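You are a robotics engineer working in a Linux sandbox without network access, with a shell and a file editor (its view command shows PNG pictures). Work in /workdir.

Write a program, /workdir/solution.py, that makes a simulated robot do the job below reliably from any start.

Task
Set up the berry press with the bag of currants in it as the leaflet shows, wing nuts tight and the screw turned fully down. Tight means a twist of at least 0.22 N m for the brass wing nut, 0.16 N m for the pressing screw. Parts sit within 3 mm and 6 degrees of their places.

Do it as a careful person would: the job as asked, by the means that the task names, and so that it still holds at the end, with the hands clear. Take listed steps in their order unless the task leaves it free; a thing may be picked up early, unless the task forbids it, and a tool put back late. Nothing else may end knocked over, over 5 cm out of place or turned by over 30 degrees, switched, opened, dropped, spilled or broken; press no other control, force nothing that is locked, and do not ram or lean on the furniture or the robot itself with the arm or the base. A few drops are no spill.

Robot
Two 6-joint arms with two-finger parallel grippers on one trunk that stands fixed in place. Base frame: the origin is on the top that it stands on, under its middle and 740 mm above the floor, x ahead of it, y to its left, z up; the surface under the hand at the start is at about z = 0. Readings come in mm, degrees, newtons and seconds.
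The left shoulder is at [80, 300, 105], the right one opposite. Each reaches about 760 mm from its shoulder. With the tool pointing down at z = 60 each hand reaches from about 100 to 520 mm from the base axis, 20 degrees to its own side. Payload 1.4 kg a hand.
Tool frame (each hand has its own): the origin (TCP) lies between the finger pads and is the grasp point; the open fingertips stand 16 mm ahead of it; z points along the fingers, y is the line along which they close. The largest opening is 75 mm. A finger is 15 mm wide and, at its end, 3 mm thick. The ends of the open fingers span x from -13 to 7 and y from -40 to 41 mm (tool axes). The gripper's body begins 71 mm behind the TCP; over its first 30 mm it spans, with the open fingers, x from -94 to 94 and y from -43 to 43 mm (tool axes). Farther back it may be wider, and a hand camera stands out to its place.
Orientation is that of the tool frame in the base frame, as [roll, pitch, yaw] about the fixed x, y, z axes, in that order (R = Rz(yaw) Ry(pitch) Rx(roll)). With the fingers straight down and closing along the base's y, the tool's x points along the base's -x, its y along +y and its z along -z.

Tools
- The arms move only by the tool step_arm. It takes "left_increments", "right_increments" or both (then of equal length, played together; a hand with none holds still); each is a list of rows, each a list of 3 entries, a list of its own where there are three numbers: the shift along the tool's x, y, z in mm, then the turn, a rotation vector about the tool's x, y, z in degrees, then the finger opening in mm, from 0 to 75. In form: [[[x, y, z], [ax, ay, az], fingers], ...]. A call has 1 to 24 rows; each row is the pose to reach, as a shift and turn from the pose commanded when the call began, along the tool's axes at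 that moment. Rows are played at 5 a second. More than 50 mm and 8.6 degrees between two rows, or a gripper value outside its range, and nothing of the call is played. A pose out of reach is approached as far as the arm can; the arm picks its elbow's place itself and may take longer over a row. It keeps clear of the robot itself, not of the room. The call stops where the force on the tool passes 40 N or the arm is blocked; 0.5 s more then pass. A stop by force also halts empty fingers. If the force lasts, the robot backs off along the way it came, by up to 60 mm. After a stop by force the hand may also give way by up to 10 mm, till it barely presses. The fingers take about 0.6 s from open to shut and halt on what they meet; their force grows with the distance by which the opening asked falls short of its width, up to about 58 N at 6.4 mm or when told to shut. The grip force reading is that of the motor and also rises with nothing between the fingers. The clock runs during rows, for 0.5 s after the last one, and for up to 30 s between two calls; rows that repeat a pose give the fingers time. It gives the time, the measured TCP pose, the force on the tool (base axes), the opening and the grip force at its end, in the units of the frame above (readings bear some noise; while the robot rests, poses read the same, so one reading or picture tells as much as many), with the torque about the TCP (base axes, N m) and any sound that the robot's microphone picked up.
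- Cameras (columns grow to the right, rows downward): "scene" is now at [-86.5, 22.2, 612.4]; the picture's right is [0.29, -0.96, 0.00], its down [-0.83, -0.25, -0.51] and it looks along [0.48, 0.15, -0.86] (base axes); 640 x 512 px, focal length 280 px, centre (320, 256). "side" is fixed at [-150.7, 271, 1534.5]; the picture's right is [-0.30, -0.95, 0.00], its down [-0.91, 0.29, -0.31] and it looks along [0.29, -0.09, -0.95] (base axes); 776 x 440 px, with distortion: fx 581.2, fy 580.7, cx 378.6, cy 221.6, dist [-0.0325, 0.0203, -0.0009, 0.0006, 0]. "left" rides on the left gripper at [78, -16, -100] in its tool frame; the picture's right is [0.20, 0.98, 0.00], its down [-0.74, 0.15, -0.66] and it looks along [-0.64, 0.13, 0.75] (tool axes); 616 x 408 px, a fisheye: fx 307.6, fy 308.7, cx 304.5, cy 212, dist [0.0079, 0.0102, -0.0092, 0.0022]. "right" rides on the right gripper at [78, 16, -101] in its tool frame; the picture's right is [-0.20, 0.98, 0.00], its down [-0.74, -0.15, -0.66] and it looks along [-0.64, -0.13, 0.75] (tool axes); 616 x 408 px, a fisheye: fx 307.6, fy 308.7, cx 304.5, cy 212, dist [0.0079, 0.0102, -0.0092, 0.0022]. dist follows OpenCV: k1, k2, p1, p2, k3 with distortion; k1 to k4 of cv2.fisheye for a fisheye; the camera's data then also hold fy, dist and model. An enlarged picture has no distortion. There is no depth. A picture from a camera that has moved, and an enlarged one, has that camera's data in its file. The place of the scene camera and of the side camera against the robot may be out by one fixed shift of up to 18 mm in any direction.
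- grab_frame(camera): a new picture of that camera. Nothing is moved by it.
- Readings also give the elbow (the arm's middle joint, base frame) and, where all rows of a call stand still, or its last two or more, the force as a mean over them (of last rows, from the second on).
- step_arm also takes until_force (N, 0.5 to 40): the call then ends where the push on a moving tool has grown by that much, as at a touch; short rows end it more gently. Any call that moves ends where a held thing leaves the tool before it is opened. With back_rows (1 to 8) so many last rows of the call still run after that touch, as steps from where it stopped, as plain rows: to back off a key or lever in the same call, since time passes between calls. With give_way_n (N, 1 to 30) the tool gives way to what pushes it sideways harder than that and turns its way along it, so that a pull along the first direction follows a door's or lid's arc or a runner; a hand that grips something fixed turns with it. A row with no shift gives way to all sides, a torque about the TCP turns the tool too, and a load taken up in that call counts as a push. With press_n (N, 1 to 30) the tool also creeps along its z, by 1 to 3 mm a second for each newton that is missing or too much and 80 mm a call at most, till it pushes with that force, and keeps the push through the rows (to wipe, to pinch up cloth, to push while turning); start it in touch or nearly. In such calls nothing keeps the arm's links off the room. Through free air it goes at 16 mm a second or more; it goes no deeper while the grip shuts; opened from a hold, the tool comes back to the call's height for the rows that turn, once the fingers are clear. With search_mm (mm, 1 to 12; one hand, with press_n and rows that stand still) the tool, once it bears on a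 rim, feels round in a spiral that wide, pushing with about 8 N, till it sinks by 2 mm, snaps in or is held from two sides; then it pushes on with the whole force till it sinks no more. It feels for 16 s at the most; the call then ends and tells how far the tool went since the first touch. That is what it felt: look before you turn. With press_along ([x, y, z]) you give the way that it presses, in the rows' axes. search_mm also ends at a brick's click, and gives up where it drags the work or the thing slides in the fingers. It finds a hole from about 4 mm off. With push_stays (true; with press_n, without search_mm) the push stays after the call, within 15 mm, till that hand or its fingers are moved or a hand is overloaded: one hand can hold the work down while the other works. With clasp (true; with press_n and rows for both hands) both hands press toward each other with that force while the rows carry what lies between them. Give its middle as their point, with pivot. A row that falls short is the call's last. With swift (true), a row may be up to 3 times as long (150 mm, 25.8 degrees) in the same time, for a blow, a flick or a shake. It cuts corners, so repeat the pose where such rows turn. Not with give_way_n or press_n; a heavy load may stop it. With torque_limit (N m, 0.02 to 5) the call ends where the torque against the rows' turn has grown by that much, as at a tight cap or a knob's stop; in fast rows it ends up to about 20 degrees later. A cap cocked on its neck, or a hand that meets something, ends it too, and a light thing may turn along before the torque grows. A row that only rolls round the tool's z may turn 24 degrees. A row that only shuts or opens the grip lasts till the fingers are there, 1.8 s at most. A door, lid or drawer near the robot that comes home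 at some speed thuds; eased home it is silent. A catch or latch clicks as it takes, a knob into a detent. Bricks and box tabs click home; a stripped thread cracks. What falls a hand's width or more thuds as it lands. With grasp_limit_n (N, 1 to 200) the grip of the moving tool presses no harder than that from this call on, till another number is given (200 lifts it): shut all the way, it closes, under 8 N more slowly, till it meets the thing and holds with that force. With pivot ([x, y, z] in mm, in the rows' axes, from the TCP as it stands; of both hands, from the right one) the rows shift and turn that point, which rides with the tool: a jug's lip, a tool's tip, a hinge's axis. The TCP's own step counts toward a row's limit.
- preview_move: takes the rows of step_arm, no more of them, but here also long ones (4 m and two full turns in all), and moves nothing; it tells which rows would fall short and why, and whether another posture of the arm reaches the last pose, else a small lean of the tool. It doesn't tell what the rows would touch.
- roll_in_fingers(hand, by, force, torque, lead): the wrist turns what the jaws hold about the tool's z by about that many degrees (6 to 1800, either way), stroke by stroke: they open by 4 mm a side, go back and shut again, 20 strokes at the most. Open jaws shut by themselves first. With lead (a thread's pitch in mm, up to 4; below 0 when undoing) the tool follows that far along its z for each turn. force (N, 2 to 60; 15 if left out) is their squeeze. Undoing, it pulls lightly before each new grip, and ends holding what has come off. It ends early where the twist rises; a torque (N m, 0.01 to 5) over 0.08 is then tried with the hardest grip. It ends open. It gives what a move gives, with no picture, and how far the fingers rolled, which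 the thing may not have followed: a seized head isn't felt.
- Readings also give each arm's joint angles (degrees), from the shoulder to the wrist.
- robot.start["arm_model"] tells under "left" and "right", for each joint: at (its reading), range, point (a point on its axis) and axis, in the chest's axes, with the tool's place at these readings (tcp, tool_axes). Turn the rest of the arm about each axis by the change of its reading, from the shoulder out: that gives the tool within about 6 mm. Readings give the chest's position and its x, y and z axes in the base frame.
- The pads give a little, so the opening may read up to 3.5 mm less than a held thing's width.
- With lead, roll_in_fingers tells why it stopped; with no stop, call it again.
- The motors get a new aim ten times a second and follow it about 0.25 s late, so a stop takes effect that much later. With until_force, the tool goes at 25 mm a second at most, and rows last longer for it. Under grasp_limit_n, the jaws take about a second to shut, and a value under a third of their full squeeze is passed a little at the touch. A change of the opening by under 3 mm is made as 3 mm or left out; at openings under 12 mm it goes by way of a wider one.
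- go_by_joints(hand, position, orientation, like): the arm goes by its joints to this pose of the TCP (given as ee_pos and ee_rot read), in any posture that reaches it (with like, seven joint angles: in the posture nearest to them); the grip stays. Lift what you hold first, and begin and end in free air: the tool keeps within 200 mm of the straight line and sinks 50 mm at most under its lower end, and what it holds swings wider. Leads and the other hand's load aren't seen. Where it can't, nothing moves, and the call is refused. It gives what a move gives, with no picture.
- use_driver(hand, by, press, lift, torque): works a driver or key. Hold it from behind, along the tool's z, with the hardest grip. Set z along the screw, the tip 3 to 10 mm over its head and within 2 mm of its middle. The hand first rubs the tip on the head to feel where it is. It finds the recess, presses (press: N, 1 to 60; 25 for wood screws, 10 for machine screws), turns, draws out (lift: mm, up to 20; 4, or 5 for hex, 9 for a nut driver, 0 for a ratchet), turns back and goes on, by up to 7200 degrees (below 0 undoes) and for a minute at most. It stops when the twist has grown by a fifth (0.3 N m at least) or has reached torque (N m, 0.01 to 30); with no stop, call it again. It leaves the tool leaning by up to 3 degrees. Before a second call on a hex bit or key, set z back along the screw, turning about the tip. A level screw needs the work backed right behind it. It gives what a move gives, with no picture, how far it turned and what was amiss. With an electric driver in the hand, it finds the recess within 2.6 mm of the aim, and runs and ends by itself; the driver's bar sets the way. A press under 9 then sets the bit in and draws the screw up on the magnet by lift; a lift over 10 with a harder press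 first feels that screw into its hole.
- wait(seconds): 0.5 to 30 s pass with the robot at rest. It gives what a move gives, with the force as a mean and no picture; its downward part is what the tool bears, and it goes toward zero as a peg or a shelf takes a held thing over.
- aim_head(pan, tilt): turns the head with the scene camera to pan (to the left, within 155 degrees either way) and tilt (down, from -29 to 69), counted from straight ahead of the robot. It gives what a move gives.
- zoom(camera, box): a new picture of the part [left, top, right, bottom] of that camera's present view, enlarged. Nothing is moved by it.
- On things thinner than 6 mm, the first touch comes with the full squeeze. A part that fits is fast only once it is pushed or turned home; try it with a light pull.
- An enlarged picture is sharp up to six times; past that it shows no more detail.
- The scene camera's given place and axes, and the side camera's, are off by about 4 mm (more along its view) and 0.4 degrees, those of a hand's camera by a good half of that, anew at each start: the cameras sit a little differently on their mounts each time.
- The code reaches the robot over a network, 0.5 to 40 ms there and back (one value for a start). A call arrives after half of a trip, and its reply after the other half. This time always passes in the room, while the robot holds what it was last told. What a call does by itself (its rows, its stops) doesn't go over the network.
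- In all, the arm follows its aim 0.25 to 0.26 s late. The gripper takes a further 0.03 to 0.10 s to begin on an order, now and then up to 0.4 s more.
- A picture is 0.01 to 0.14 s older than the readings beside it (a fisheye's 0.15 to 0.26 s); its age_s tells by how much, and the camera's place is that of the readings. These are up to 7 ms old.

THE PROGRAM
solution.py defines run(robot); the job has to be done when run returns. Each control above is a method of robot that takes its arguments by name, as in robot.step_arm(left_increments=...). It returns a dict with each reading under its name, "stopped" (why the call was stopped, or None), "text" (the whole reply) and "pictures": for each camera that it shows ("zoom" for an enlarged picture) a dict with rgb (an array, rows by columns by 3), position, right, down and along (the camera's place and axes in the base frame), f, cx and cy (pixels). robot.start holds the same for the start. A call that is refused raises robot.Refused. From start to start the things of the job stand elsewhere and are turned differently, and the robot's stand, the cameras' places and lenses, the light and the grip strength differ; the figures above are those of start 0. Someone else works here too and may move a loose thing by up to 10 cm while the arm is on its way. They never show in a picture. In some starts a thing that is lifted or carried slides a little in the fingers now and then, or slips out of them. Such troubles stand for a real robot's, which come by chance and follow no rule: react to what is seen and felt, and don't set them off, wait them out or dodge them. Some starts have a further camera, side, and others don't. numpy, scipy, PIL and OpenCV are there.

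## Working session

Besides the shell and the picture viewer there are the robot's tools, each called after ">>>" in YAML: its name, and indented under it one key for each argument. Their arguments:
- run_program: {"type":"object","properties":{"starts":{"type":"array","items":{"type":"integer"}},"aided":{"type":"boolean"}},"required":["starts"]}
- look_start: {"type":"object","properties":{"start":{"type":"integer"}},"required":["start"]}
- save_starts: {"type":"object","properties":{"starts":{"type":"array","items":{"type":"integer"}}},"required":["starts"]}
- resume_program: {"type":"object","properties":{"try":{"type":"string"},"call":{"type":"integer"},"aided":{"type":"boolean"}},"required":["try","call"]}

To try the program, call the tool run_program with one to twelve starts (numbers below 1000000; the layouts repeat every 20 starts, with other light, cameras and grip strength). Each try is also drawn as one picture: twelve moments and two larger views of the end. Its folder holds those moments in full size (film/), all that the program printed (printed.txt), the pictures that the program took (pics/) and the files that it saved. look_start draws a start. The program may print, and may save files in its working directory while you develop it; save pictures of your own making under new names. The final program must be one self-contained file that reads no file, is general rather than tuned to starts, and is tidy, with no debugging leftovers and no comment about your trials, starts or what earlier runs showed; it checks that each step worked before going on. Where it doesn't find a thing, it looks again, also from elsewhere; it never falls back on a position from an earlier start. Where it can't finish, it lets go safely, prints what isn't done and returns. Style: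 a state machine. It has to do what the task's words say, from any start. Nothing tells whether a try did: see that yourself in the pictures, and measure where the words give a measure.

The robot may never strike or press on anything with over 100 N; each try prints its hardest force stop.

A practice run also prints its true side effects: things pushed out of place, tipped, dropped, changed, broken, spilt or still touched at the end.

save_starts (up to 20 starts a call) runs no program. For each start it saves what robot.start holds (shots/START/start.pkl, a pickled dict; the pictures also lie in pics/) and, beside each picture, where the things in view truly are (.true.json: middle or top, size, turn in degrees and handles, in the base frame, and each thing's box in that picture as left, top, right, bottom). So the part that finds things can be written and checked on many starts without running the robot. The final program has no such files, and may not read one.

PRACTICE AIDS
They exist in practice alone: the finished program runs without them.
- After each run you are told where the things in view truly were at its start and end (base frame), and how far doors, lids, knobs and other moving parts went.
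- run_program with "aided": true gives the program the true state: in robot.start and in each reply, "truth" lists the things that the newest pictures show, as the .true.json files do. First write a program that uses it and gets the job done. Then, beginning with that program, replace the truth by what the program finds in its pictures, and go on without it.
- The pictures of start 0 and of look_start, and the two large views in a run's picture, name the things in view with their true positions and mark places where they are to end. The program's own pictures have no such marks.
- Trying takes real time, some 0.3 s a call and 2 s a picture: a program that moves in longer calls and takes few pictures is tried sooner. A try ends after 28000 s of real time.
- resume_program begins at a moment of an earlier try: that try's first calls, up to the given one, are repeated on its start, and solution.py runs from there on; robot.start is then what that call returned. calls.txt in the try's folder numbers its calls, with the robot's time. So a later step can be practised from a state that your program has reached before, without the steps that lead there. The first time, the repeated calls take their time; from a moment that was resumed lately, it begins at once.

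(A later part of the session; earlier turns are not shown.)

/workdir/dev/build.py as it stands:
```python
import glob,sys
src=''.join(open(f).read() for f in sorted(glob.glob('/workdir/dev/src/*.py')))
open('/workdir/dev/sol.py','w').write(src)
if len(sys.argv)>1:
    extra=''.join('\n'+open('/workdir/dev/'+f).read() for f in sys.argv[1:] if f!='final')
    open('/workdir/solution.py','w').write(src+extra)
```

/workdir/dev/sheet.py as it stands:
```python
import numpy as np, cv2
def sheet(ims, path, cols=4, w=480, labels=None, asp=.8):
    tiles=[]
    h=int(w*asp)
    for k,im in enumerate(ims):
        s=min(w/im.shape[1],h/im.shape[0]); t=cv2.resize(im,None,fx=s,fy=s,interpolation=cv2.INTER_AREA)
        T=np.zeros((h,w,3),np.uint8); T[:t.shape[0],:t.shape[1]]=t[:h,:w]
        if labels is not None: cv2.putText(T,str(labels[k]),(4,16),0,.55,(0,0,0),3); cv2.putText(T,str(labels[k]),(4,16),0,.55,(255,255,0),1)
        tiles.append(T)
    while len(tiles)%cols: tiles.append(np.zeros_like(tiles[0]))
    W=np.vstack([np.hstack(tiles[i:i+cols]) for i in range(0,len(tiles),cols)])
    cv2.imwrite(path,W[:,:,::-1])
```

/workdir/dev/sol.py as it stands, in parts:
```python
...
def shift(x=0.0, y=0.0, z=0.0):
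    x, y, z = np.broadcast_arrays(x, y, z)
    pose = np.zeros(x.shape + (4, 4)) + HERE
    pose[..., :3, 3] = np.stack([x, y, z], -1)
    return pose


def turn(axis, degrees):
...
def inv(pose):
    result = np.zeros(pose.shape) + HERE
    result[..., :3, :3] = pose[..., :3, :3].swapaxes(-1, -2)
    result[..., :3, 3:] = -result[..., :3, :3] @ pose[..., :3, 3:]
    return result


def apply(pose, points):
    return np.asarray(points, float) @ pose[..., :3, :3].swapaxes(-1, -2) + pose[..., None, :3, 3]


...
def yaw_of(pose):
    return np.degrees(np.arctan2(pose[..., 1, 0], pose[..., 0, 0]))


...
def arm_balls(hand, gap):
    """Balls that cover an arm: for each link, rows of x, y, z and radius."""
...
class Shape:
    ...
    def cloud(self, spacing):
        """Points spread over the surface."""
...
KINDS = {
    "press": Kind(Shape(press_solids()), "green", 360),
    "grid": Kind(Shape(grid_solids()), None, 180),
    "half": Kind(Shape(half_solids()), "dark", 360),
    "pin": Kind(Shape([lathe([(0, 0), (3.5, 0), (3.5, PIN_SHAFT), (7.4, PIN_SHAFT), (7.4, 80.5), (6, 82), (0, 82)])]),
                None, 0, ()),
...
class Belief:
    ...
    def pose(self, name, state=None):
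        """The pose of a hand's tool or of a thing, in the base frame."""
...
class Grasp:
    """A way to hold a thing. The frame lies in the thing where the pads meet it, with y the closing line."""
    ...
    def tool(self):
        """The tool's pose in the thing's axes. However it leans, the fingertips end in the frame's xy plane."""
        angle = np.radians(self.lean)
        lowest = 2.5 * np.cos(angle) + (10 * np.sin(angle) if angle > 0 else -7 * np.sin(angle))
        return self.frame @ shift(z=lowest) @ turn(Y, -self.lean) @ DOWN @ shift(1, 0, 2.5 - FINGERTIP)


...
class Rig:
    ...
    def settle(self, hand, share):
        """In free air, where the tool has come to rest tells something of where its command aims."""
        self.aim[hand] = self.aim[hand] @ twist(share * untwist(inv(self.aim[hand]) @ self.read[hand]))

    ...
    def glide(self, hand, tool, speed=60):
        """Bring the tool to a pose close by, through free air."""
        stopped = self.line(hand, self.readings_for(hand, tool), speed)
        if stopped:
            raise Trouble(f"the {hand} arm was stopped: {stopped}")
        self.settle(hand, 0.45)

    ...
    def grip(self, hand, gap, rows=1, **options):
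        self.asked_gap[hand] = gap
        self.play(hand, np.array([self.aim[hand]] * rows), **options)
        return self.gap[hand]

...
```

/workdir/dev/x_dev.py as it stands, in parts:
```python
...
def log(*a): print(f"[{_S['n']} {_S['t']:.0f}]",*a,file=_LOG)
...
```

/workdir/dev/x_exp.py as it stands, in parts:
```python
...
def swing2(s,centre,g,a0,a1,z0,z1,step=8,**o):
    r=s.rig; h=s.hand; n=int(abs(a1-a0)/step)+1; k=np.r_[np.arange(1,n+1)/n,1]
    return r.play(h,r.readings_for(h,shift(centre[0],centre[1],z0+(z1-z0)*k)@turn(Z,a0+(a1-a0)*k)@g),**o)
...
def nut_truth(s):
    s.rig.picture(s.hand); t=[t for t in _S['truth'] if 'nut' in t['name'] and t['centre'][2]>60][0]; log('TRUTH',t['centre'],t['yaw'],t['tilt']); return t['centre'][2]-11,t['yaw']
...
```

```bash
cd /workdir/dev; W=260 ./lg 015_start7 328 600 'see . press|> grab|g54 @' | sed 's/>r [0-9]*r .* g0//' | head -90
```

```text
[328 368] TRUTH [350.0, -150.0, 180.0] 157.0 0
[329 369] >r 4r 0.1 1.2 0.5 | 8.6 -0.4 13.4 g54 @ 347.6 -159.7 189.7 F 3.6 -0.1 1.9 M -0.01 0.03 0.04 gap 53.8 0.1 
[330 370]  grasp_limit_n=40 @ 347.6 -160.6 189.6 F 3.1 0.7 3.6 M 0.00 0.28 0.01 gap 42.6 37.1 
[331 374]  torque_limit=0.17 @ 346.5 -147.1 190.8 F -1.5 -0.8 0.5 M -0.12 0.12 0.06 gap 42.6 36.7 
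[332 374] >r 1r 0.0 0.0 0.0 g54 @ 346.6 -147.3 190.5 F 0.1 -0.3 0.3 M 0.03 0.03 0.05 gap 53.8 0.1 
[333 374] TRUTH [350.0, -150.0, 179.0] 41.0 0
[334 378] >r 14r -4.0 -8.1 5.2 | -53.4 2.4 -84.3 g54 @ 346.9 -159.2 188.7 F -2.8 -0.8 -1.6 M -0.04 -0.01 0.00 gap 53.8 0.0 
[335 380]  grasp_limit_n=40 @ 346.3 -159.0 188.6 F -0.3 1.0 0.8 M 0.01 -0.04 -0.05 gap 18.2 33.2 
[336 385]  torque_limit=0.17 @ 346.7 -147.4 189.9 F -2.6 -1.7 1.0 M -0.05 0.05 0.07 gap 18.2 34.0 
[337 386] >r 1r 0.0 -0.0 0.0 g54 @ 346.4 -148.4 189.1 F -2.9 -2.1 -2.9 M 0.02 -0.03 0.04 gap 54.4 0.1 
[338 386] TRUTH [350.0, -150.0, 178.0] -62.0 0
[339 388] >r 11r -1.8 -7.5 3.5 | -40.5 1.8 -63.9 g54 @ 343.9 -156.7 186.7 F 0.8 0.6 0.2 M -0.04 0.02 -0.08 gap 54.4 0.1 
[340 390]  grasp_limit_n=40 @ 343.9 -156.5 186.7 F -0.7 -0.6 0.0 M 0.06 0.01 -0.05 gap 42.6 34.1 
[341 394]  torque_limit=0.17 @ 346.2 -146.6 187.9 F -2.1 -3.0 -0.5 M -0.09 0.09 0.06 gap 42.6 33.7 
[342 395] >r 1r 0.0 0.0 0.0 g54 @ 346.1 -146.2 188.1 F -0.5 -1.2 -0.2 M 0.05 -0.03 0.07 gap 53.8 0.1 
[343 395] TRUTH [350.0, -150.0, 178.0] -137.0 0
[344 398] >r 14r -4.6 -8.3 4.3 | -54.5 2.4 -86.0 g54 @ 346.0 -158.4 186.1 F 2.0 -0.4 0.7 M -0.01 0.01 -0.06 gap 53.8 0.2 
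[345 400]  grasp_limit_n=40 @ 346.8 -159.3 186.2 F -2.5 0.4 -0.5 M -0.05 -0.07 -0.02 gap 18.6 33.1 
[346 404]  torque_limit=0.17 @ 346.7 -146.5 187.6 F 1.4 0.7 2.4 M -0.03 0.24 0.08 gap 18.6 32.8 
[347 405] >r 1r -0.0 0.0 0.0 g54 @ 346.6 -146.9 187.4 F 1.5 1.5 1.1 M 0.03 0.02 0.02 gap 53.8 0.1 
[348 405] TRUTH [350.0, -150.0, 178.0] 120.0 0
[349 408] >r 11r -2.5 -7.6 2.8 | -41.5 1.9 -65.6 g54 @ 344.2 -156.1 187.1 F -2.4 0.3 -0.8 M 0.03 -0.01 -0.01 gap 53.8 0.1 
[350 409]  grasp_limit_n=40 @ 343.9 -156.3 186.9 F -1.0 0.0 0.3 M 0.04 0.03 0.03 gap 42.6 36.9 
[351 413]  torque_limit=0.17 @ 346.5 -147.1 188.1 F -2.3 -2.3 0.3 M -0.08 0.08 0.06 gap 42.6 37.1 
[352 414] >r 1r 0.0 0.0 -0.0 g54 @ 346.0 -147.5 187.8 F -2.4 -2.4 -3.1 M 0.04 0.02 0.01 gap 53.8 0.1 
[353 414] TRUTH [350.0, -150.0, 177.0] 43.0 0
[354 417] >r 14r -4.1 -8.3 5.2 | -54.5 2.4 -86.0 g54 @ 346.3 -159.1 185.8 F -0.4 1.1 0.6 M -0.04 0.00 -0.08 gap 53.8 0.0 
[355 419]  grasp_limit_n=40 @ 345.8 -158.6 185.5 F 0.8 -1.0 0.0 M 0.01 0.03 -0.02 gap 18.6 33.2 
[356 424]  torque_limit=0.17 @ 346.2 -146.5 187.1 F -1.5 -2.5 0.3 M -0.08 0.16 0.06 gap 18.6 33.3 
[357 425] >r 1r 0.0 0.0 0.0 g54 @ 345.5 -146.9 186.7 F -2.3 -2.6 -2.7 M 0.03 0.01 0.05 gap 53.4 0.1 
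[358 425] TRUTH [350.0, -150.0, 177.0] -61.0 0
[359 428] >r 11r -2.5 -7.6 2.8 | -41.5 1.9 -65.6 g54 @ 343.4 -156.4 185.2 F 2.6 1.4 2.1 M -0.04 0.02 -0.11 gap 53.4 0.1 
[360 429]  grasp_limit_n=40 @ 343.9 -157.6 185.1 F -2.5 0.3 -0.7 M -0.09 -0.09 -0.09 gap 42.6 37.7 
[361 433]  torque_limit=0.17 @ 346.2 -146.5 186.5 F -1.6 -2.1 -1.1 M -0.04 0.08 0.06 gap 42.6 37.3 
[362 434] >r 1r 0.0 0.0 0.0 g54 @ 346.5 -147.6 186.6 F 0.4 -0.6 -1.5 M 0.06 0.01 0.05 gap 53.8 0.0 
[363 434] TRUTH [350.0, -150.0, 176.0] -139.0 0
[364 438] >r 14r -3.9 -8.3 5.0 | -53.4 2.4 -84.3 g54 @ 345.7 -159.2 185.4 F -3.3 0.1 -3.0 M -0.05 -0.03 -0.06 gap 53.8 0.1 
[365 440]  grasp_limit_n=40 @ 346.4 -159.9 185.6 F 3.0 0.5 2.7 M -0.04 0.06 -0.02 gap 18.6 32.7 
[366 444]  torque_limit=0.17 @ 346.6 -147.1 186.8 F -1.2 -1.2 -0.2 M -0.06 0.05 0.03 gap 18.6 32.6 
[367 445] >r 1r 0.0 0.0 0.0 g54 @ 346.0 -147.5 185.9 F -1.6 -3.0 -2.1 M 0.04 0.02 0.05 gap 54.4 0.1 
[368 445] TRUTH [350.0, -150.0, 176.0] 120.0 0
[369 448] >r 11r -2.5 -7.6 2.8 | -41.5 1.9 -65.6 g54 @ 345.8 -156.4 184.5 F -2.2 0.3 -1.6 M 0.01 -0.02 -0.06 gap 54.4 0.0 
[370 449]  grasp_limit_n=40 @ 345.6 -156.2 184.5 F -1.4 0.8 0.6 M 0.01 -0.07 -0.08 gap 42.6 36.6 
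[371 453]  torque_limit=0.17 @ 346.9 -147.2 186.0 F -0.2 -2.1 0.7 M -0.08 0.16 0.09 gap 42.6 36.5 
[372 454] >r 1r 0.0 0.0 0.0 g54 @ 346.4 -147.7 186.0 F 1.3 0.4 0.6 M 0.05 -0.02 0.02 gap 53.8 0.1 
[373 454] TRUTH [350.0, -150.0, 175.0] 43.0 0
[374 457] >r 14r -4.1 -8.3 5.2 | -54.5 2.4 -86.0 g54 @ 345.3 -157.8 183.6 F -3.7 -0.4 -2.9 M 0.01 -0.03 -0.03 gap 53.8 0.0 
[375 459]  grasp_limit_n=40 @ 346.4 -159.2 183.4 F 2.2 0.2 1.0 M -0.11 0.02 0.03 gap 18.6 33.8 
[376 463]  torque_limit=0.17 @ 346.5 -146.0 184.9 F -0.8 -1.9 -3.4 M 0.01 0.10 0.06 gap 18.6 33.2 
[377 464] >r 1r 0.0 0.0 0.0 g54 @ 346.6 -146.2 184.8 F -0.3 0.0 -0.7 M 0.00 -0.01 -0.04 gap 53.4 0.1 
[378 464] TRUTH [350.0, -150.0, 175.0] -61.0 0
[379 467] >r 11r -2.5 -7.6 2.8 | -41.5 1.9 -65.6 g54 @ 344.4 -157.7 184.6 F 0.1 -0.5 1.2 M -0.03 0.02 -0.05 gap 53.4 0.1 
[380 468]  grasp_limit_n=40 @ 343.7 -157.0 184.3 F 0.0 0.8 0.3 M -0.05 -0.03 -0.03 gap 42.6 33.8 
[381 472]  torque_limit=0.17 @ 346.2 -147.0 185.4 F -2.0 -1.7 0.4 M -0.19 0.16 0.06 gap 42.6 33.8 
[382 473] >r 1r 0.0 0.0 0.0 g54 @ 346.3 -147.4 184.1 F -3.2 -2.9 -1.5 M -0.01 0.00 0.06 gap 53.8 0.0 
[383 473] TRUTH [350.0, -150.0, 175.0] -138.0 0
[384 476] >r 14r -4.4 -8.3 4.2 | -53.4 2.4 -84.3 g54 @ 346.4 -158.9 183.2 F -1.2 -0.5 -1.6 M -0.03 -0.02 -0.08 gap 53.8 0.1 
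[385 478]  grasp_limit_n=40 @ 346.6 -159.8 182.9 F -1.5 1.0 -1.1 M -0.19 -0.06 -0.07 gap 18.6 33.8 
[386 482]  torque_limit=0.17 @ 346.3 -146.5 184.6 F -1.0 -2.6 -0.6 M -0.17 0.10 0.08 gap 18.6 33.4 
[387 483] >r 1r 0.0 0.0 0.0 g54 @ 345.6 -147.1 184.9 F -2.1 -3.3 -2.8 M -0.01 -0.06 0.02 gap 53.4 0.1 
[388 483] TRUTH [350.0, -150.0, 174.0] 119.0 0
[389 486] >r 11r -2.0 -7.6 3.6 | -41.5 1.9 -65.6 g54 @ 343.5 -155.5 183.1 F -1.1 -1.2 -1.6 M -0.03 -0.03 -0.02 gap 53.4 0.1 
[390 487]  grasp_limit_n=40 @ 344.4 -157.0 183.0 F -1.1 1.3 0.5 M -0.05 0.00 -0.07 gap 42.6 36.8 
[391 491]  torque_limit=0.17 @ 346.7 -147.4 184.1 F -3.3 -1.9 0.2 M -0.05 0.02 0.12 gap 42.6 36.0 
[392 492] >r 1r 0.0 -0.0 0.0 g54 @ 346.1 -148.2 183.7 F 0.0 -0.4 -0.7 M 0.01 -0.01 -0.03 gap 53.8 0.2 
[393 492] TRUTH [350.0, -150.0, 174.0] 42.0 0
[394 495] >r 14r -4.4 -8.3 4.2 | -53.4 2.4 -84.3 g54 @ 345.1 -159.2 181.9 F -3.3 0.0 -1.6 M 0.00 -0.04 -0.05 gap 53.8 0.1 
[395 498]  grasp_limit_n=40 @ 346.2 -159.6 182.0 F -2.8 -0.6 0.3 M -0.07 -0.17 -0.07 gap 18.6 32.9 
[396 501]  torque_limit=0.17 @ 346.1 -146.2 183.6 F -1.0 -2.5 -0.6 M 0.02 0.05 0.08 gap 18.6 33.3 
[397 502] >r 1r 0.0 -0.0 0.0 g54 @ 345.8 -147.5 183.2 F 2.2 2.3 1.3 M 0.00 -0.01 0.06 gap 53.4 0.1 
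[398 502] TRUTH [350.0, -150.0, 173.0] -62.0 0
[399 505] >r 11r -1.8 -7.5 3.5 | -40.5 1.8 -63.9 g54 @ 343.1 -156.7 181.4 F -1.8 0.1 -1.8 M 0.02 -0.06 -0.04 gap 53.4 0.0 
[400 506]  grasp_limit_n=40 @ 343.1 -156.4 181.4 F -0.6 -0.6 -0.1 M 0.03 0.01 -0.05 gap 42.6 36.3 
[401 509]  torque_limit=0.17 @ 345.8 -146.3 183.2 F -2.2 -2.0 -3.6 M 0.01 -0.01 0.06 gap 42.6 37.3 
[402 510] >r 1r 0.0 0.0 0.0 g54 @ 345.7 -146.2 183.1 F 0.3 0.2 -0.3 M -0.04 0.00 -0.03 gap 53.8 0.1 
[403 510] TRUTH [350.0, -150.0, 173.0] -136.0 0
[404 514] >r 14r -4.6 -8.3 4.3 | -54.5 2.4 -86.0 g54 @ 345.8 -158.6 182.6 F -3.1 0.2 -1.4 M -0.05 0.01 -0.07 gap 53.8 0.1 
[405 516]  grasp_limit_n=40 @ 346.1 -158.9 182.4 F 3.4 1.0 2.1 M -0.07 0.07 0.02 gap 18.2 33.0 
[406 520]  torque_limit=0.17 @ 346.5 -146.9 183.4 F -1.8 -2.3 0.6 M -0.14 0.03 0.08 gap 18.2 33.1 
[407 521] >r 1r 0.0 0.0 0.0 g54 @ 345.9 -147.2 182.9 F -2.7 -2.2 -1.9 M 0.02 -0.02 0.06 gap 54.4 0.1 
[408 521] TRUTH [350.0, -150.0, 172.0] 119.0 0
[409 524] >r 11r -2.0 -7.6 3.6 | -41.5 1.9 -65.6 g54 @ 344.7 -157.0 180.4 F -2.7 -0.9 -2.6 M 0.00 -0.03 -0.02 gap 54.4 0.1 
[410 525]  grasp_limit_n=40 @ 344.8 -157.0 180.5 F -1.7 0.6 -0.2 M 0.01 0.01 -0.05 gap 42.6 36.8 
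[411 529]  torque_limit=0.17 @ 346.6 -146.7 181.9 F -1.4 -1.8 0.0 M -0.12 0.04 0.03 gap 42.6 36.9 
[412 530] >r 1r 0.0 0.0 0.0 g54 @ 346.5 -146.4 181.9 F 0.0 0.2 -0.3 M -0.02 -0.02 0.05 gap 53.8 0.1 
[413 530] TRUTH [350.0, -150.0, 172.0] 41.0 0
[414 533] >r 14r -4.4 -8.3 4.2 | -53.4 2.4 -84.3 g54 @ 344.9 -157.5 180.5 F 0.4 0.6 0.1 M 0.01 -0.01 0.00 gap 53.8 0.0 
[415 535]  grasp_limit_n=40 @ 346.7 -158.0 180.6 F 0.0 1.2 0.2 M 0.04 -0.02 -0.06 gap 18.6 33.4 
[416 539]  torque_limit=0.17 @ 346.7 -146.5 182.1 F -0.5 -2.1 0.4 M -0.06 0.09 0.12 gap 18.6 34.1 
[417 540] >r 1r 0.0 0.0 0.0 g54 @ 345.8 -147.7 182.2 F -1.9 -4.0 -3.1 M 0.03 0.01 0.08 gap 53.8 0.0 
```

```bash
cd /workdir/dev; W=300 ./lg 015_start7 432 600 'see . press|> grab|g54 @' | sed 's/>r [0-9]*r .* g0//'; ls ../runs/015_start7/st | tail -3; tail -5 ../runs/015_start7/calls.txt | cut -c1-250
```

```text
[432 568] >r 1r 0.0 0.0 0.0 g54 @ 345.7 -147.1 180.9 F -2.4 -2.3 -1.5 M 0.03 0.00 0.00 gap 53.8 0.1 
[433 568] TRUTH [350.0, -150.0, 170.0] 42.0 0
[434 572] >r 14r -3.9 -8.3 5.1 | -53.4 2.4 -84.3 g54 @ 345.3 -158.5 178.6 F -3.4 -0.9 -2.5 M 0.02 -0.07 -0.04 gap 53.8 0.0 
[435 574]  grasp_limit_n=40 @ 346.3 -159.3 178.7 F -2.7 0.4 0.6 M -0.08 -0.15 -0.07 gap 18.6 33.5 
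[436 578]  torque_limit=0.17 @ 346.4 -146.3 180.5 F -2.0 -2.8 -0.1 M 0.03 0.06 0.06 gap 18.6 33.3 
[437 579] >r 1r 0.0 0.0 0.0 g54 @ 346.2 -146.8 180.5 F -0.3 -1.3 -0.1 M 0.06 0.04 -0.01 gap 53.4 0.1 
[438 579] TRUTH [350.0, -150.0, 170.0] -62.0 0
[439 582] >r 11r -2.4 -7.5 2.6 | -40.5 1.8 -63.9 g54 @ 343.8 -155.8 180.2 F -2.6 -0.1 -1.9 M 0.01 0.00 -0.03 gap 53.4 0.1 
[440 583]  grasp_limit_n=40 @ 344.4 -156.9 179.8 F 2.0 1.6 1.8 M -0.14 -0.01 -0.07 gap 42.6 37.6 
[441 586]  torque_limit=0.17 @ 346.5 -146.9 181.0 F -1.5 -2.2 0.3 M -0.23 0.20 0.04 gap 42.6 36.8 
[442 587] >r 1r 0.0 0.0 0.0 g54 @ 346.8 -147.0 180.9 F -0.4 0.9 1.4 M 0.00 -0.02 0.04 gap 53.8 0.1 
[443 587] TRUTH [350.0, -150.0, 169.0] -136.0 0
[444 591] >r 14r -4.1 -8.3 5.2 | -54.5 2.4 -86.0 g54 @ 345.5 -158.1 176.7 F -2.8 0.2 -2.3 M 0.01 -0.02 -0.04 gap 53.8 0.1 
[445 593]  grasp_limit_n=40 @ 346.7 -159.1 177.1 F -2.3 -0.7 0.4 M -0.07 -0.08 0.02 gap 18.6 32.9 
[446 596]  torque_limit=0.17 @ 344.0 -150.6 178.0 F 2.4 3.2 3.5 M -0.03 0.00 -0.13 gap 18.6 31.9 STOP 11 (right hand): the torque grew by the amount asked; the commanded pose is now the measured one 
[447 596] TRUTH [350.0, -150.0, 169.0] 151.0 0
0440_582.80_expe.pkl
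0445_593.00_expe.pkl
0447_596.00_expe.pkl
443 587.3 s grab_frame
444 590.6 s step_arm
445 593.0 s step_arm
446 596.0 s step_arm
447 596.0 s grab_frame
```

```bash
cd /workdir/dev; cat >> x_exp.py <<'E'
def exp(s):
    r=s.rig; b=s.belief; h=s.hand
    c=(b.pose('press')@shift(0,100))[:3,3]
    r.grip(h,54); z,w=nut_truth(s)
    g=Grasp(shift(z=4),32,21,54).tool; az=yaw_of(b.pose(h)@inv(g)); a=w+90-180; log(az,a)
    swing2(s,c,g,az,a,z,z); r.settle(h,.6); r.glide(h,shift(c[0],c[1],z)@turn(Z,a)@g)
    r.grip(h,0,grasp_limit_n=200)
    for k in range(22):
        st=swing2(s,c,g,a,a-3,z,z); a-=3
        nut_truth(s); log('hand',round(float(yaw_of(b.pose(h)@inv(g))),1),'aim',a)
        if st or 'heard' in r.reply['text']: log(r.reply['text'][-300:])
    r.grip(h,54); nut_truth(s)
E
python3 build.py x_dev.py x_exp.py
```

```text
(no output)
```

>>> resume_program:
  try: "015_start7"
  call: 447
  aided: true

```text
start 7: the program ran to its end; ended at 624 s after 51 calls; force stops 0; side effects: none; picture: runs/016_start7/film.png
truly, at the start (base frame, mm): wooden drain grid middle [501.0, -200.0, 8.0], turned 142.0 degrees; stave basket half middle [180.0, -154.0, 45.0], turned 121.0 degrees; stave basket half middle [262.0, 71.0, 45.0], turned 80.0 degrees; brass-headed pin middle [272.0, -610.0, 47.0], turned -99.0 degrees; brass-headed pin middle [263.0, -666.0, 47.0], turned -99.0 degrees; tied bag of currants middle [484.0, 195.0, 37.0], turned -147.0 degrees; green pressing disc middle [200.0, -389.0, 14.0], turned 31.0 degrees; green yoke middle [497.0, -670.0, 9.0], turned 135.0 degrees; brass wing nut middle [378.0, -465.0, 11.0], turned -103.0 degrees; brass wing nut middle [550.0, -373.0, 11.0], turned -142.0 degrees; pressing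 screw middle [96.0, -614.0, 10.0], turned -101.0 degrees; pin holder middle [305.0, -644.0, 20.0], turned -99.0 degrees; must basin middle [690.0, 230.0, 43.0], turned -90.0 degrees
truly, at the end (base frame, mm): wooden drain grid middle [350.0, -250.0, 38.0], turned -91.0 degrees; stave basket half middle [352.0, -277.0, 81.0], turned 93.0 degrees; stave basket half middle [349.0, -224.0, 81.0], turned -88.0 degrees; brass-headed pin middle [278.0, -253.0, 94.0], turned -45.0 degrees; brass-headed pin middle [422.0, -247.0, 94.0], turned -47.0 degrees; tied bag of currants middle [355.0, -250.0, 83.0], turned -175.0 degrees; green pressing disc middle [350.0, -251.0, 112.0], turned 108.0 degrees; green yoke middle [349.0, -250.0, 153.0], turned -90.0 degrees; brass wing nut middle [378.0, -465.0, 11.0], turned -103.0 degrees; brass wing nut middle [350.0, -150.0, 169.0], turned 158.0 degrees; pressing screw middle [96.0, -614.0, 10.0], turned -101.0 degrees; berry press leaflet middle [708.0, -271.0, 133.0], turned -89.0 degrees
done ['grid', 'left half', 'right half', 'front pin', 'back pin', 'bag', 'disc', 'yoke'] sim 624 wall 61 calls 498
```

```bash
cd /workdir/dev; W=300 ./lg 016_start7 432 600 'see . press|> grab' | sed 's/>r [0-9]*r .* g0//; s/^\[[0-9 ]*\]//' | paste -sd' ' | sed 's/ @/\n@/g' | cut -c1-260
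```

```text
 resumed /workdir/runs/015_start7/st/0447_596.00_expe.pkl 0.5990704784914387  >r 1r -0.0 0.0 -0.0 g54
@ 343.9 -150.4 178.0 F -0.8 -0.2 -1.0 M -0.06 0.03 -0.02 gap 53.4 0.0   TRUTH [350.0, -150.0, 169.0] 151.0 0  -7.511940103221168 61.0  >r 10r -2.2 -7.6 1.9 | -37.2 1.0 -57.7 g54
@ 345.8 -157.4 178.1 F 0.4 1.3 -0.3 M 0.03 -0.03 -0.05 gap 53.4 0.0   >r 2r 0.7 -0.3 -0.1 | 0.2 0.2 0.1 g54
@ 345.9 -158.4 177.7 F -2.6 -0.7 -1.1 M -0.04 0.03 -0.03 gap 53.4 0.0    grasp_limit_n=200
@ 346.6 -158.0 178.1 F 2.9 0.8 2.7 M 0.06 0.21 0.05 gap 42.6 56.0   
@ 346.2 -157.4 177.9 F 4.2 -1.2 3.1 M 0.13 0.30 0.42 gap 42.6 55.9   TRUTH [350.0, -150.0, 169.0] 150.0 0  hand 59.9 aim 58.0  
@ 346.2 -157.1 177.8 F 4.2 -1.1 2.2 M 0.20 0.23 0.49 gap 42.6 56.0   TRUTH [350.0, -150.0, 169.0] 148.0 0  hand 57.6 aim 55.0  
@ 346.2 -157.0 177.7 F 4.3 -1.8 1.9 M 0.17 0.17 0.64 gap 42.6 56.2   TRUTH [350.0, -150.0, 169.0] 147.0 0  hand 55.5 aim 52.0  
@ 346.6 -157.4 177.7 F 4.6 0.3 1.7 M -0.12 0.00 0.64 gap 42.6 55.8   TRUTH [350.0, -150.0, 169.0] 146.0 0  hand 52.9 aim 49.0  
@ 346.7 -156.8 177.8 F 2.6 -0.5 0.4 M -0.02 0.02 0.65 gap 42.2 55.6   TRUTH [350.0, -150.0, 169.0] 145.0 0  hand 50.2 aim 46.0  
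@ 347.5 -156.8 177.6 F 4.4 0.6 0.3 M -0.16 -0.12 0.66 gap 42.2 55.1   TRUTH [350.0, -150.0, 169.0] 145.0 0  hand 47.4 aim 43.0  
@ 347.1 -156.5 177.6 F 0.6 -1.2 0.1 M -0.20 -0.14 0.54 gap 42.2 54.3   TRUTH [350.0, -150.0, 169.0] 145.0 0  hand 43.9 aim 40.0  
@ 346.2 -155.5 178.1 F 2.3 0.4 0.4 M -0.13 -0.10 0.39 gap 41.9 53.1   TRUTH [350.0, -150.0, 169.0] 145.0 0  hand 39.7 aim 37.0  
@ 345.8 -155.9 178.1 F 2.7 1.2 1.4 M -0.13 -0.08 0.26 gap 41.6 50.4   TRUTH [350.0, -150.0, 169.0] 145.0 0  hand 36.2 aim 34.0  
@ 339.7 -153.9 176.8 F -1.8 1.8 -0.3 M -0.20 -0.14 -0.07 gap 29.1 56.4 STOP 2 (right hand): the held thing left the tool; the commanded pose is now the measured one   TRUTH [350.0, -150.0, 169.0] 151.0 0  hand 31.8 aim 31.0  ]  
@ 340.1 -154.3 177.0 F 0.9 1.9 0.1 M -0.16 -0.09 0.12 gap 28.8 55.6   TRUTH [350.0, -150.0, 169.0] 151.0 0  hand 29.7 aim 28.0  
@ 339.9 -154.0 177.1 F -1.1 1.3 0.6 M -0.20 -0.21 0.08 gap 28.2 56.2   TRUTH [350.0, -150.0, 169.0] 151.0 0  hand 26.1 aim 25.0  
@ 339.6 -153.7 176.9 F -2.0 0.9 0.5 M -0.20 -0.16 -0.03 gap 27.8 55.5   TRUTH [350.0, -150.0, 169.0] 151.0 0  hand 22.9 aim 22.0  
@ 340.0 -153.3 177.4 F -1.2 1.7 2.3 M -0.13 -0.07 -0.13 gap 26.9 56.5   TRUTH [350.0, -150.0, 169.0] 151.0 0  hand 19.2 aim 19.0  
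@ 339.8 -152.9 177.2 F -3.3 0.5 1.1 M -0.10 -0.15 -0.24 gap 25.9 55.8   TRUTH [350.0, -150.0, 169.0] 151.0 0  hand 15.7 aim 16.0  
@ 338.0 -155.5 177.2 F -4.0 -2.6 0.9 M 0.15 -0.02 0.01 gap 18.2 56.1   TRUTH [350.0, -150.0, 169.0] 176.0 0  hand 13.7 aim 13.0  
@ 337.4 -153.9 177.1 F -1.8 -0.3 1.8 M 0.27 0.01 0.05 gap 18.2 55.3   TRUTH [350.0, -150.0, 169.0] 173.0 0  hand 10.5 aim 10.0  
@ 337.8 -153.8 177.1 F -5.1 -2.7 -0.2 M 0.12 -0.16 0.09 gap 18.2 55.9   TRUTH [350.0, -150.0, 169.0] 170.0 0  hand 7.6 aim 7.0  
@ 337.7 -153.3 177.3 F -4.1 -3.0 0.1 M 0.21 -0.07 0.09 gap 18.2 56.1   TRUTH [350.0, -150.0, 169.0] 167.0 0  hand 4.8 aim 4.0  
@ 338.1 -153.3 177.3 F -5.2 -2.3 -0.2 M 0.08 -0.13 0.08 gap 18.2 55.7   TRUTH [350.0, -150.0, 169.0] 165.0 0  hand 2.2 aim 1.0  
@ 338.0 -152.1 177.3 F -3.2 -1.2 1.3 M -0.01 0.01 0.03 gap 18.2 55.6   TRUTH [350.0, -150.0, 169.0] 162.0 0  hand -0.8 aim -2.0  
@ 338.2 -151.5 177.4 F -2.1 0.8 2.7 M -0.15 0.12 0.05 gap 18.2 55.9   TRUTH [350.0, -150.0, 169.0] 158.0 0  hand -3.9 aim -5.0  >r 1r 0.0 0.0 -0.0 g54
@ 343.4 -152.5 178.2 F 1.9 1.8 1.3 M -0.08 0.02 0.02 gap 54.4 0.0   TRUTH [350.0, -150.0, 169.0] 158.0 0
```

```bash
cd /workdir/dev; export OMP_NUM_THREADS=1; cat > t11.py <<'E'
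from offl import *
cl=KINDS['screw'].shape.cloud(1.5); head=cKDTree(cl[cl[:,2]>67])
across=turn(Z,90)
for way in (-90,90):
  for zz in (22,28,34,40,46,52):
    out=[]
    for lean in (-48,-40,-32,-24,-16,-8,0,8,16,24,32,40):
        f=shift(z=zz)@across@turn(Y,-90)@shift(z=-4)@turn(Z,0 if way<0 else 180)
        g=Grasp(f,lean,13.4,30); m=[]
        for gap in (12,30):
            rows=arm_balls('left',gap)[6]; m.append((head.query(apply(g.tool,rows[:,:3]))[0]-rows[:,3]).min())
        al=np.degrees(np.arccos(-g.tool[2,2]))
        out.append(f'{lean}:a{al:.0f}{"t" if g.tool[2,0]<0 else "h"} {min(m):.0f}')
    print(way,zz,' | '.join(out))
print(KINDS['screw'].rests[0]@shift(z=40)@across@turn(Y,-90))
E
python3 t11.py
```

```text
-90 22 -48:a42t -6 | -40:a50t -2 | -32:a58t 2 | -24:a66t 6 | -16:a74t 11 | -8:a82t 16 | 0:a90t 21 | 8:a98t 28 | 16:a106t 33 | 24:a114t 37 | 32:a122t 39 | 40:a130t 40
-90 28 -48:a42t -7 | -40:a50t -3 | -32:a58t 1 | -24:a66t 5 | -16:a74t 9 | -8:a82t 13 | 0:a90t 18 | 8:a98t 23 | 16:a106t 27 | 24:a114t 31 | 32:a122t 33 | 40:a130t 34
-90 34 -48:a42t -5 | -40:a50t -4 | -32:a58t 1 | -24:a66t 5 | -16:a74t 7 | -8:a82t 10 | 0:a90t 14 | 8:a98t 18 | 16:a106t 22 | 24:a114t 25 | 32:a122t 28 | 40:a130t 28
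-90 40 -48:a42t -5 | -40:a50t -4 | -32:a58t -2 | -24:a66t 0 | -16:a74t 3 | -8:a82t 6 | 0:a90t 9 | 8:a98t 14 | 16:a106t 17 | 24:a114t 20 | 32:a122t 22 | 40:a130t 22
-90 46 -48:a42t -4 | -40:a50t -4 | -32:a58t -2 | -24:a66t -0 | -16:a74t 2 | -8:a82t 4 | 0:a90t 6 | 8:a98t 8 | 16:a106t 11 | 24:a114t 14 | 32:a122t 16 | 40:a130t 16
-90 52 -48:a42t -4 | -40:a50t -4 | -32:a58t -2 | -24:a66t -3 | -16:a74t -3 | -8:a82t -1 | 0:a90t 0 | 8:a98t 3 | 16:a106t 7 | 24:a114t 8 | 32:a122t 10 | 40:a130t 11
90 22 -48:a138h 37 | -40:a130h 36 | -32:a122h 36 | -24:a114h 35 | -16:a106h 34 | -8:a98h 34 | 0:a90h 34 | 8:a82h 33 | 16:a74h 31 | 24:a66h 29 | 32:a58h 25 | 40:a50h 21
90 28 -48:a138h 31 | -40:a130h 30 | -32:a122h 30 | -24:a114h 29 | -16:a106h 28 | -8:a98h 28 | 0:a90h 28 | 8:a82h 28 | 16:a74h 26 | 24:a66h 23 | 32:a58h 21 | 40:a50h 17
90 34 -48:a138h 25 | -40:a130h 24 | -32:a122h 24 | -24:a114h 23 | -16:a106h 22 | -8:a98h 22 | 0:a90h 22 | 8:a82h 22 | 16:a74h 20 | 24:a66h 18 | 32:a58h 15 | 40:a50h 13
90 40 -48:a138h 20 | -40:a130h 19 | -32:a122h 18 | -24:a114h 17 | -16:a106h 16 | -8:a98h 16 | 0:a90h 16 | 8:a82h 16 | 16:a74h 14 | 24:a66h 13 | 32:a58h 10 | 40:a50h 8
90 46 -48:a138h 14 | -40:a130h 13 | -32:a122h 12 | -24:a114h 11 | -16:a106h 10 | -8:a98h 10 | 0:a90h 10 | 8:a82h 10 | 16:a74h 8 | 24:a66h 7 | 32:a58h 6 | 40:a50h 4
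90 52 -48:a138h 8 | -40:a130h 7 | -32:a122h 6 | -24:a114h 5 | -16:a106h 5 | -8:a98h 4 | 0:a90h 5 | 8:a82h 4 | 16:a74h 3 | 24:a66h 1 | 32:a58h 0 | 40:a50h -1
[[  0.    -1.    -0.     0.  ]
 [ -1.     0.    -0.07 -39.9 ]
 [  0.07   0.    -1.     9.39]
 [  0.     0.     0.     1.  ]]
```

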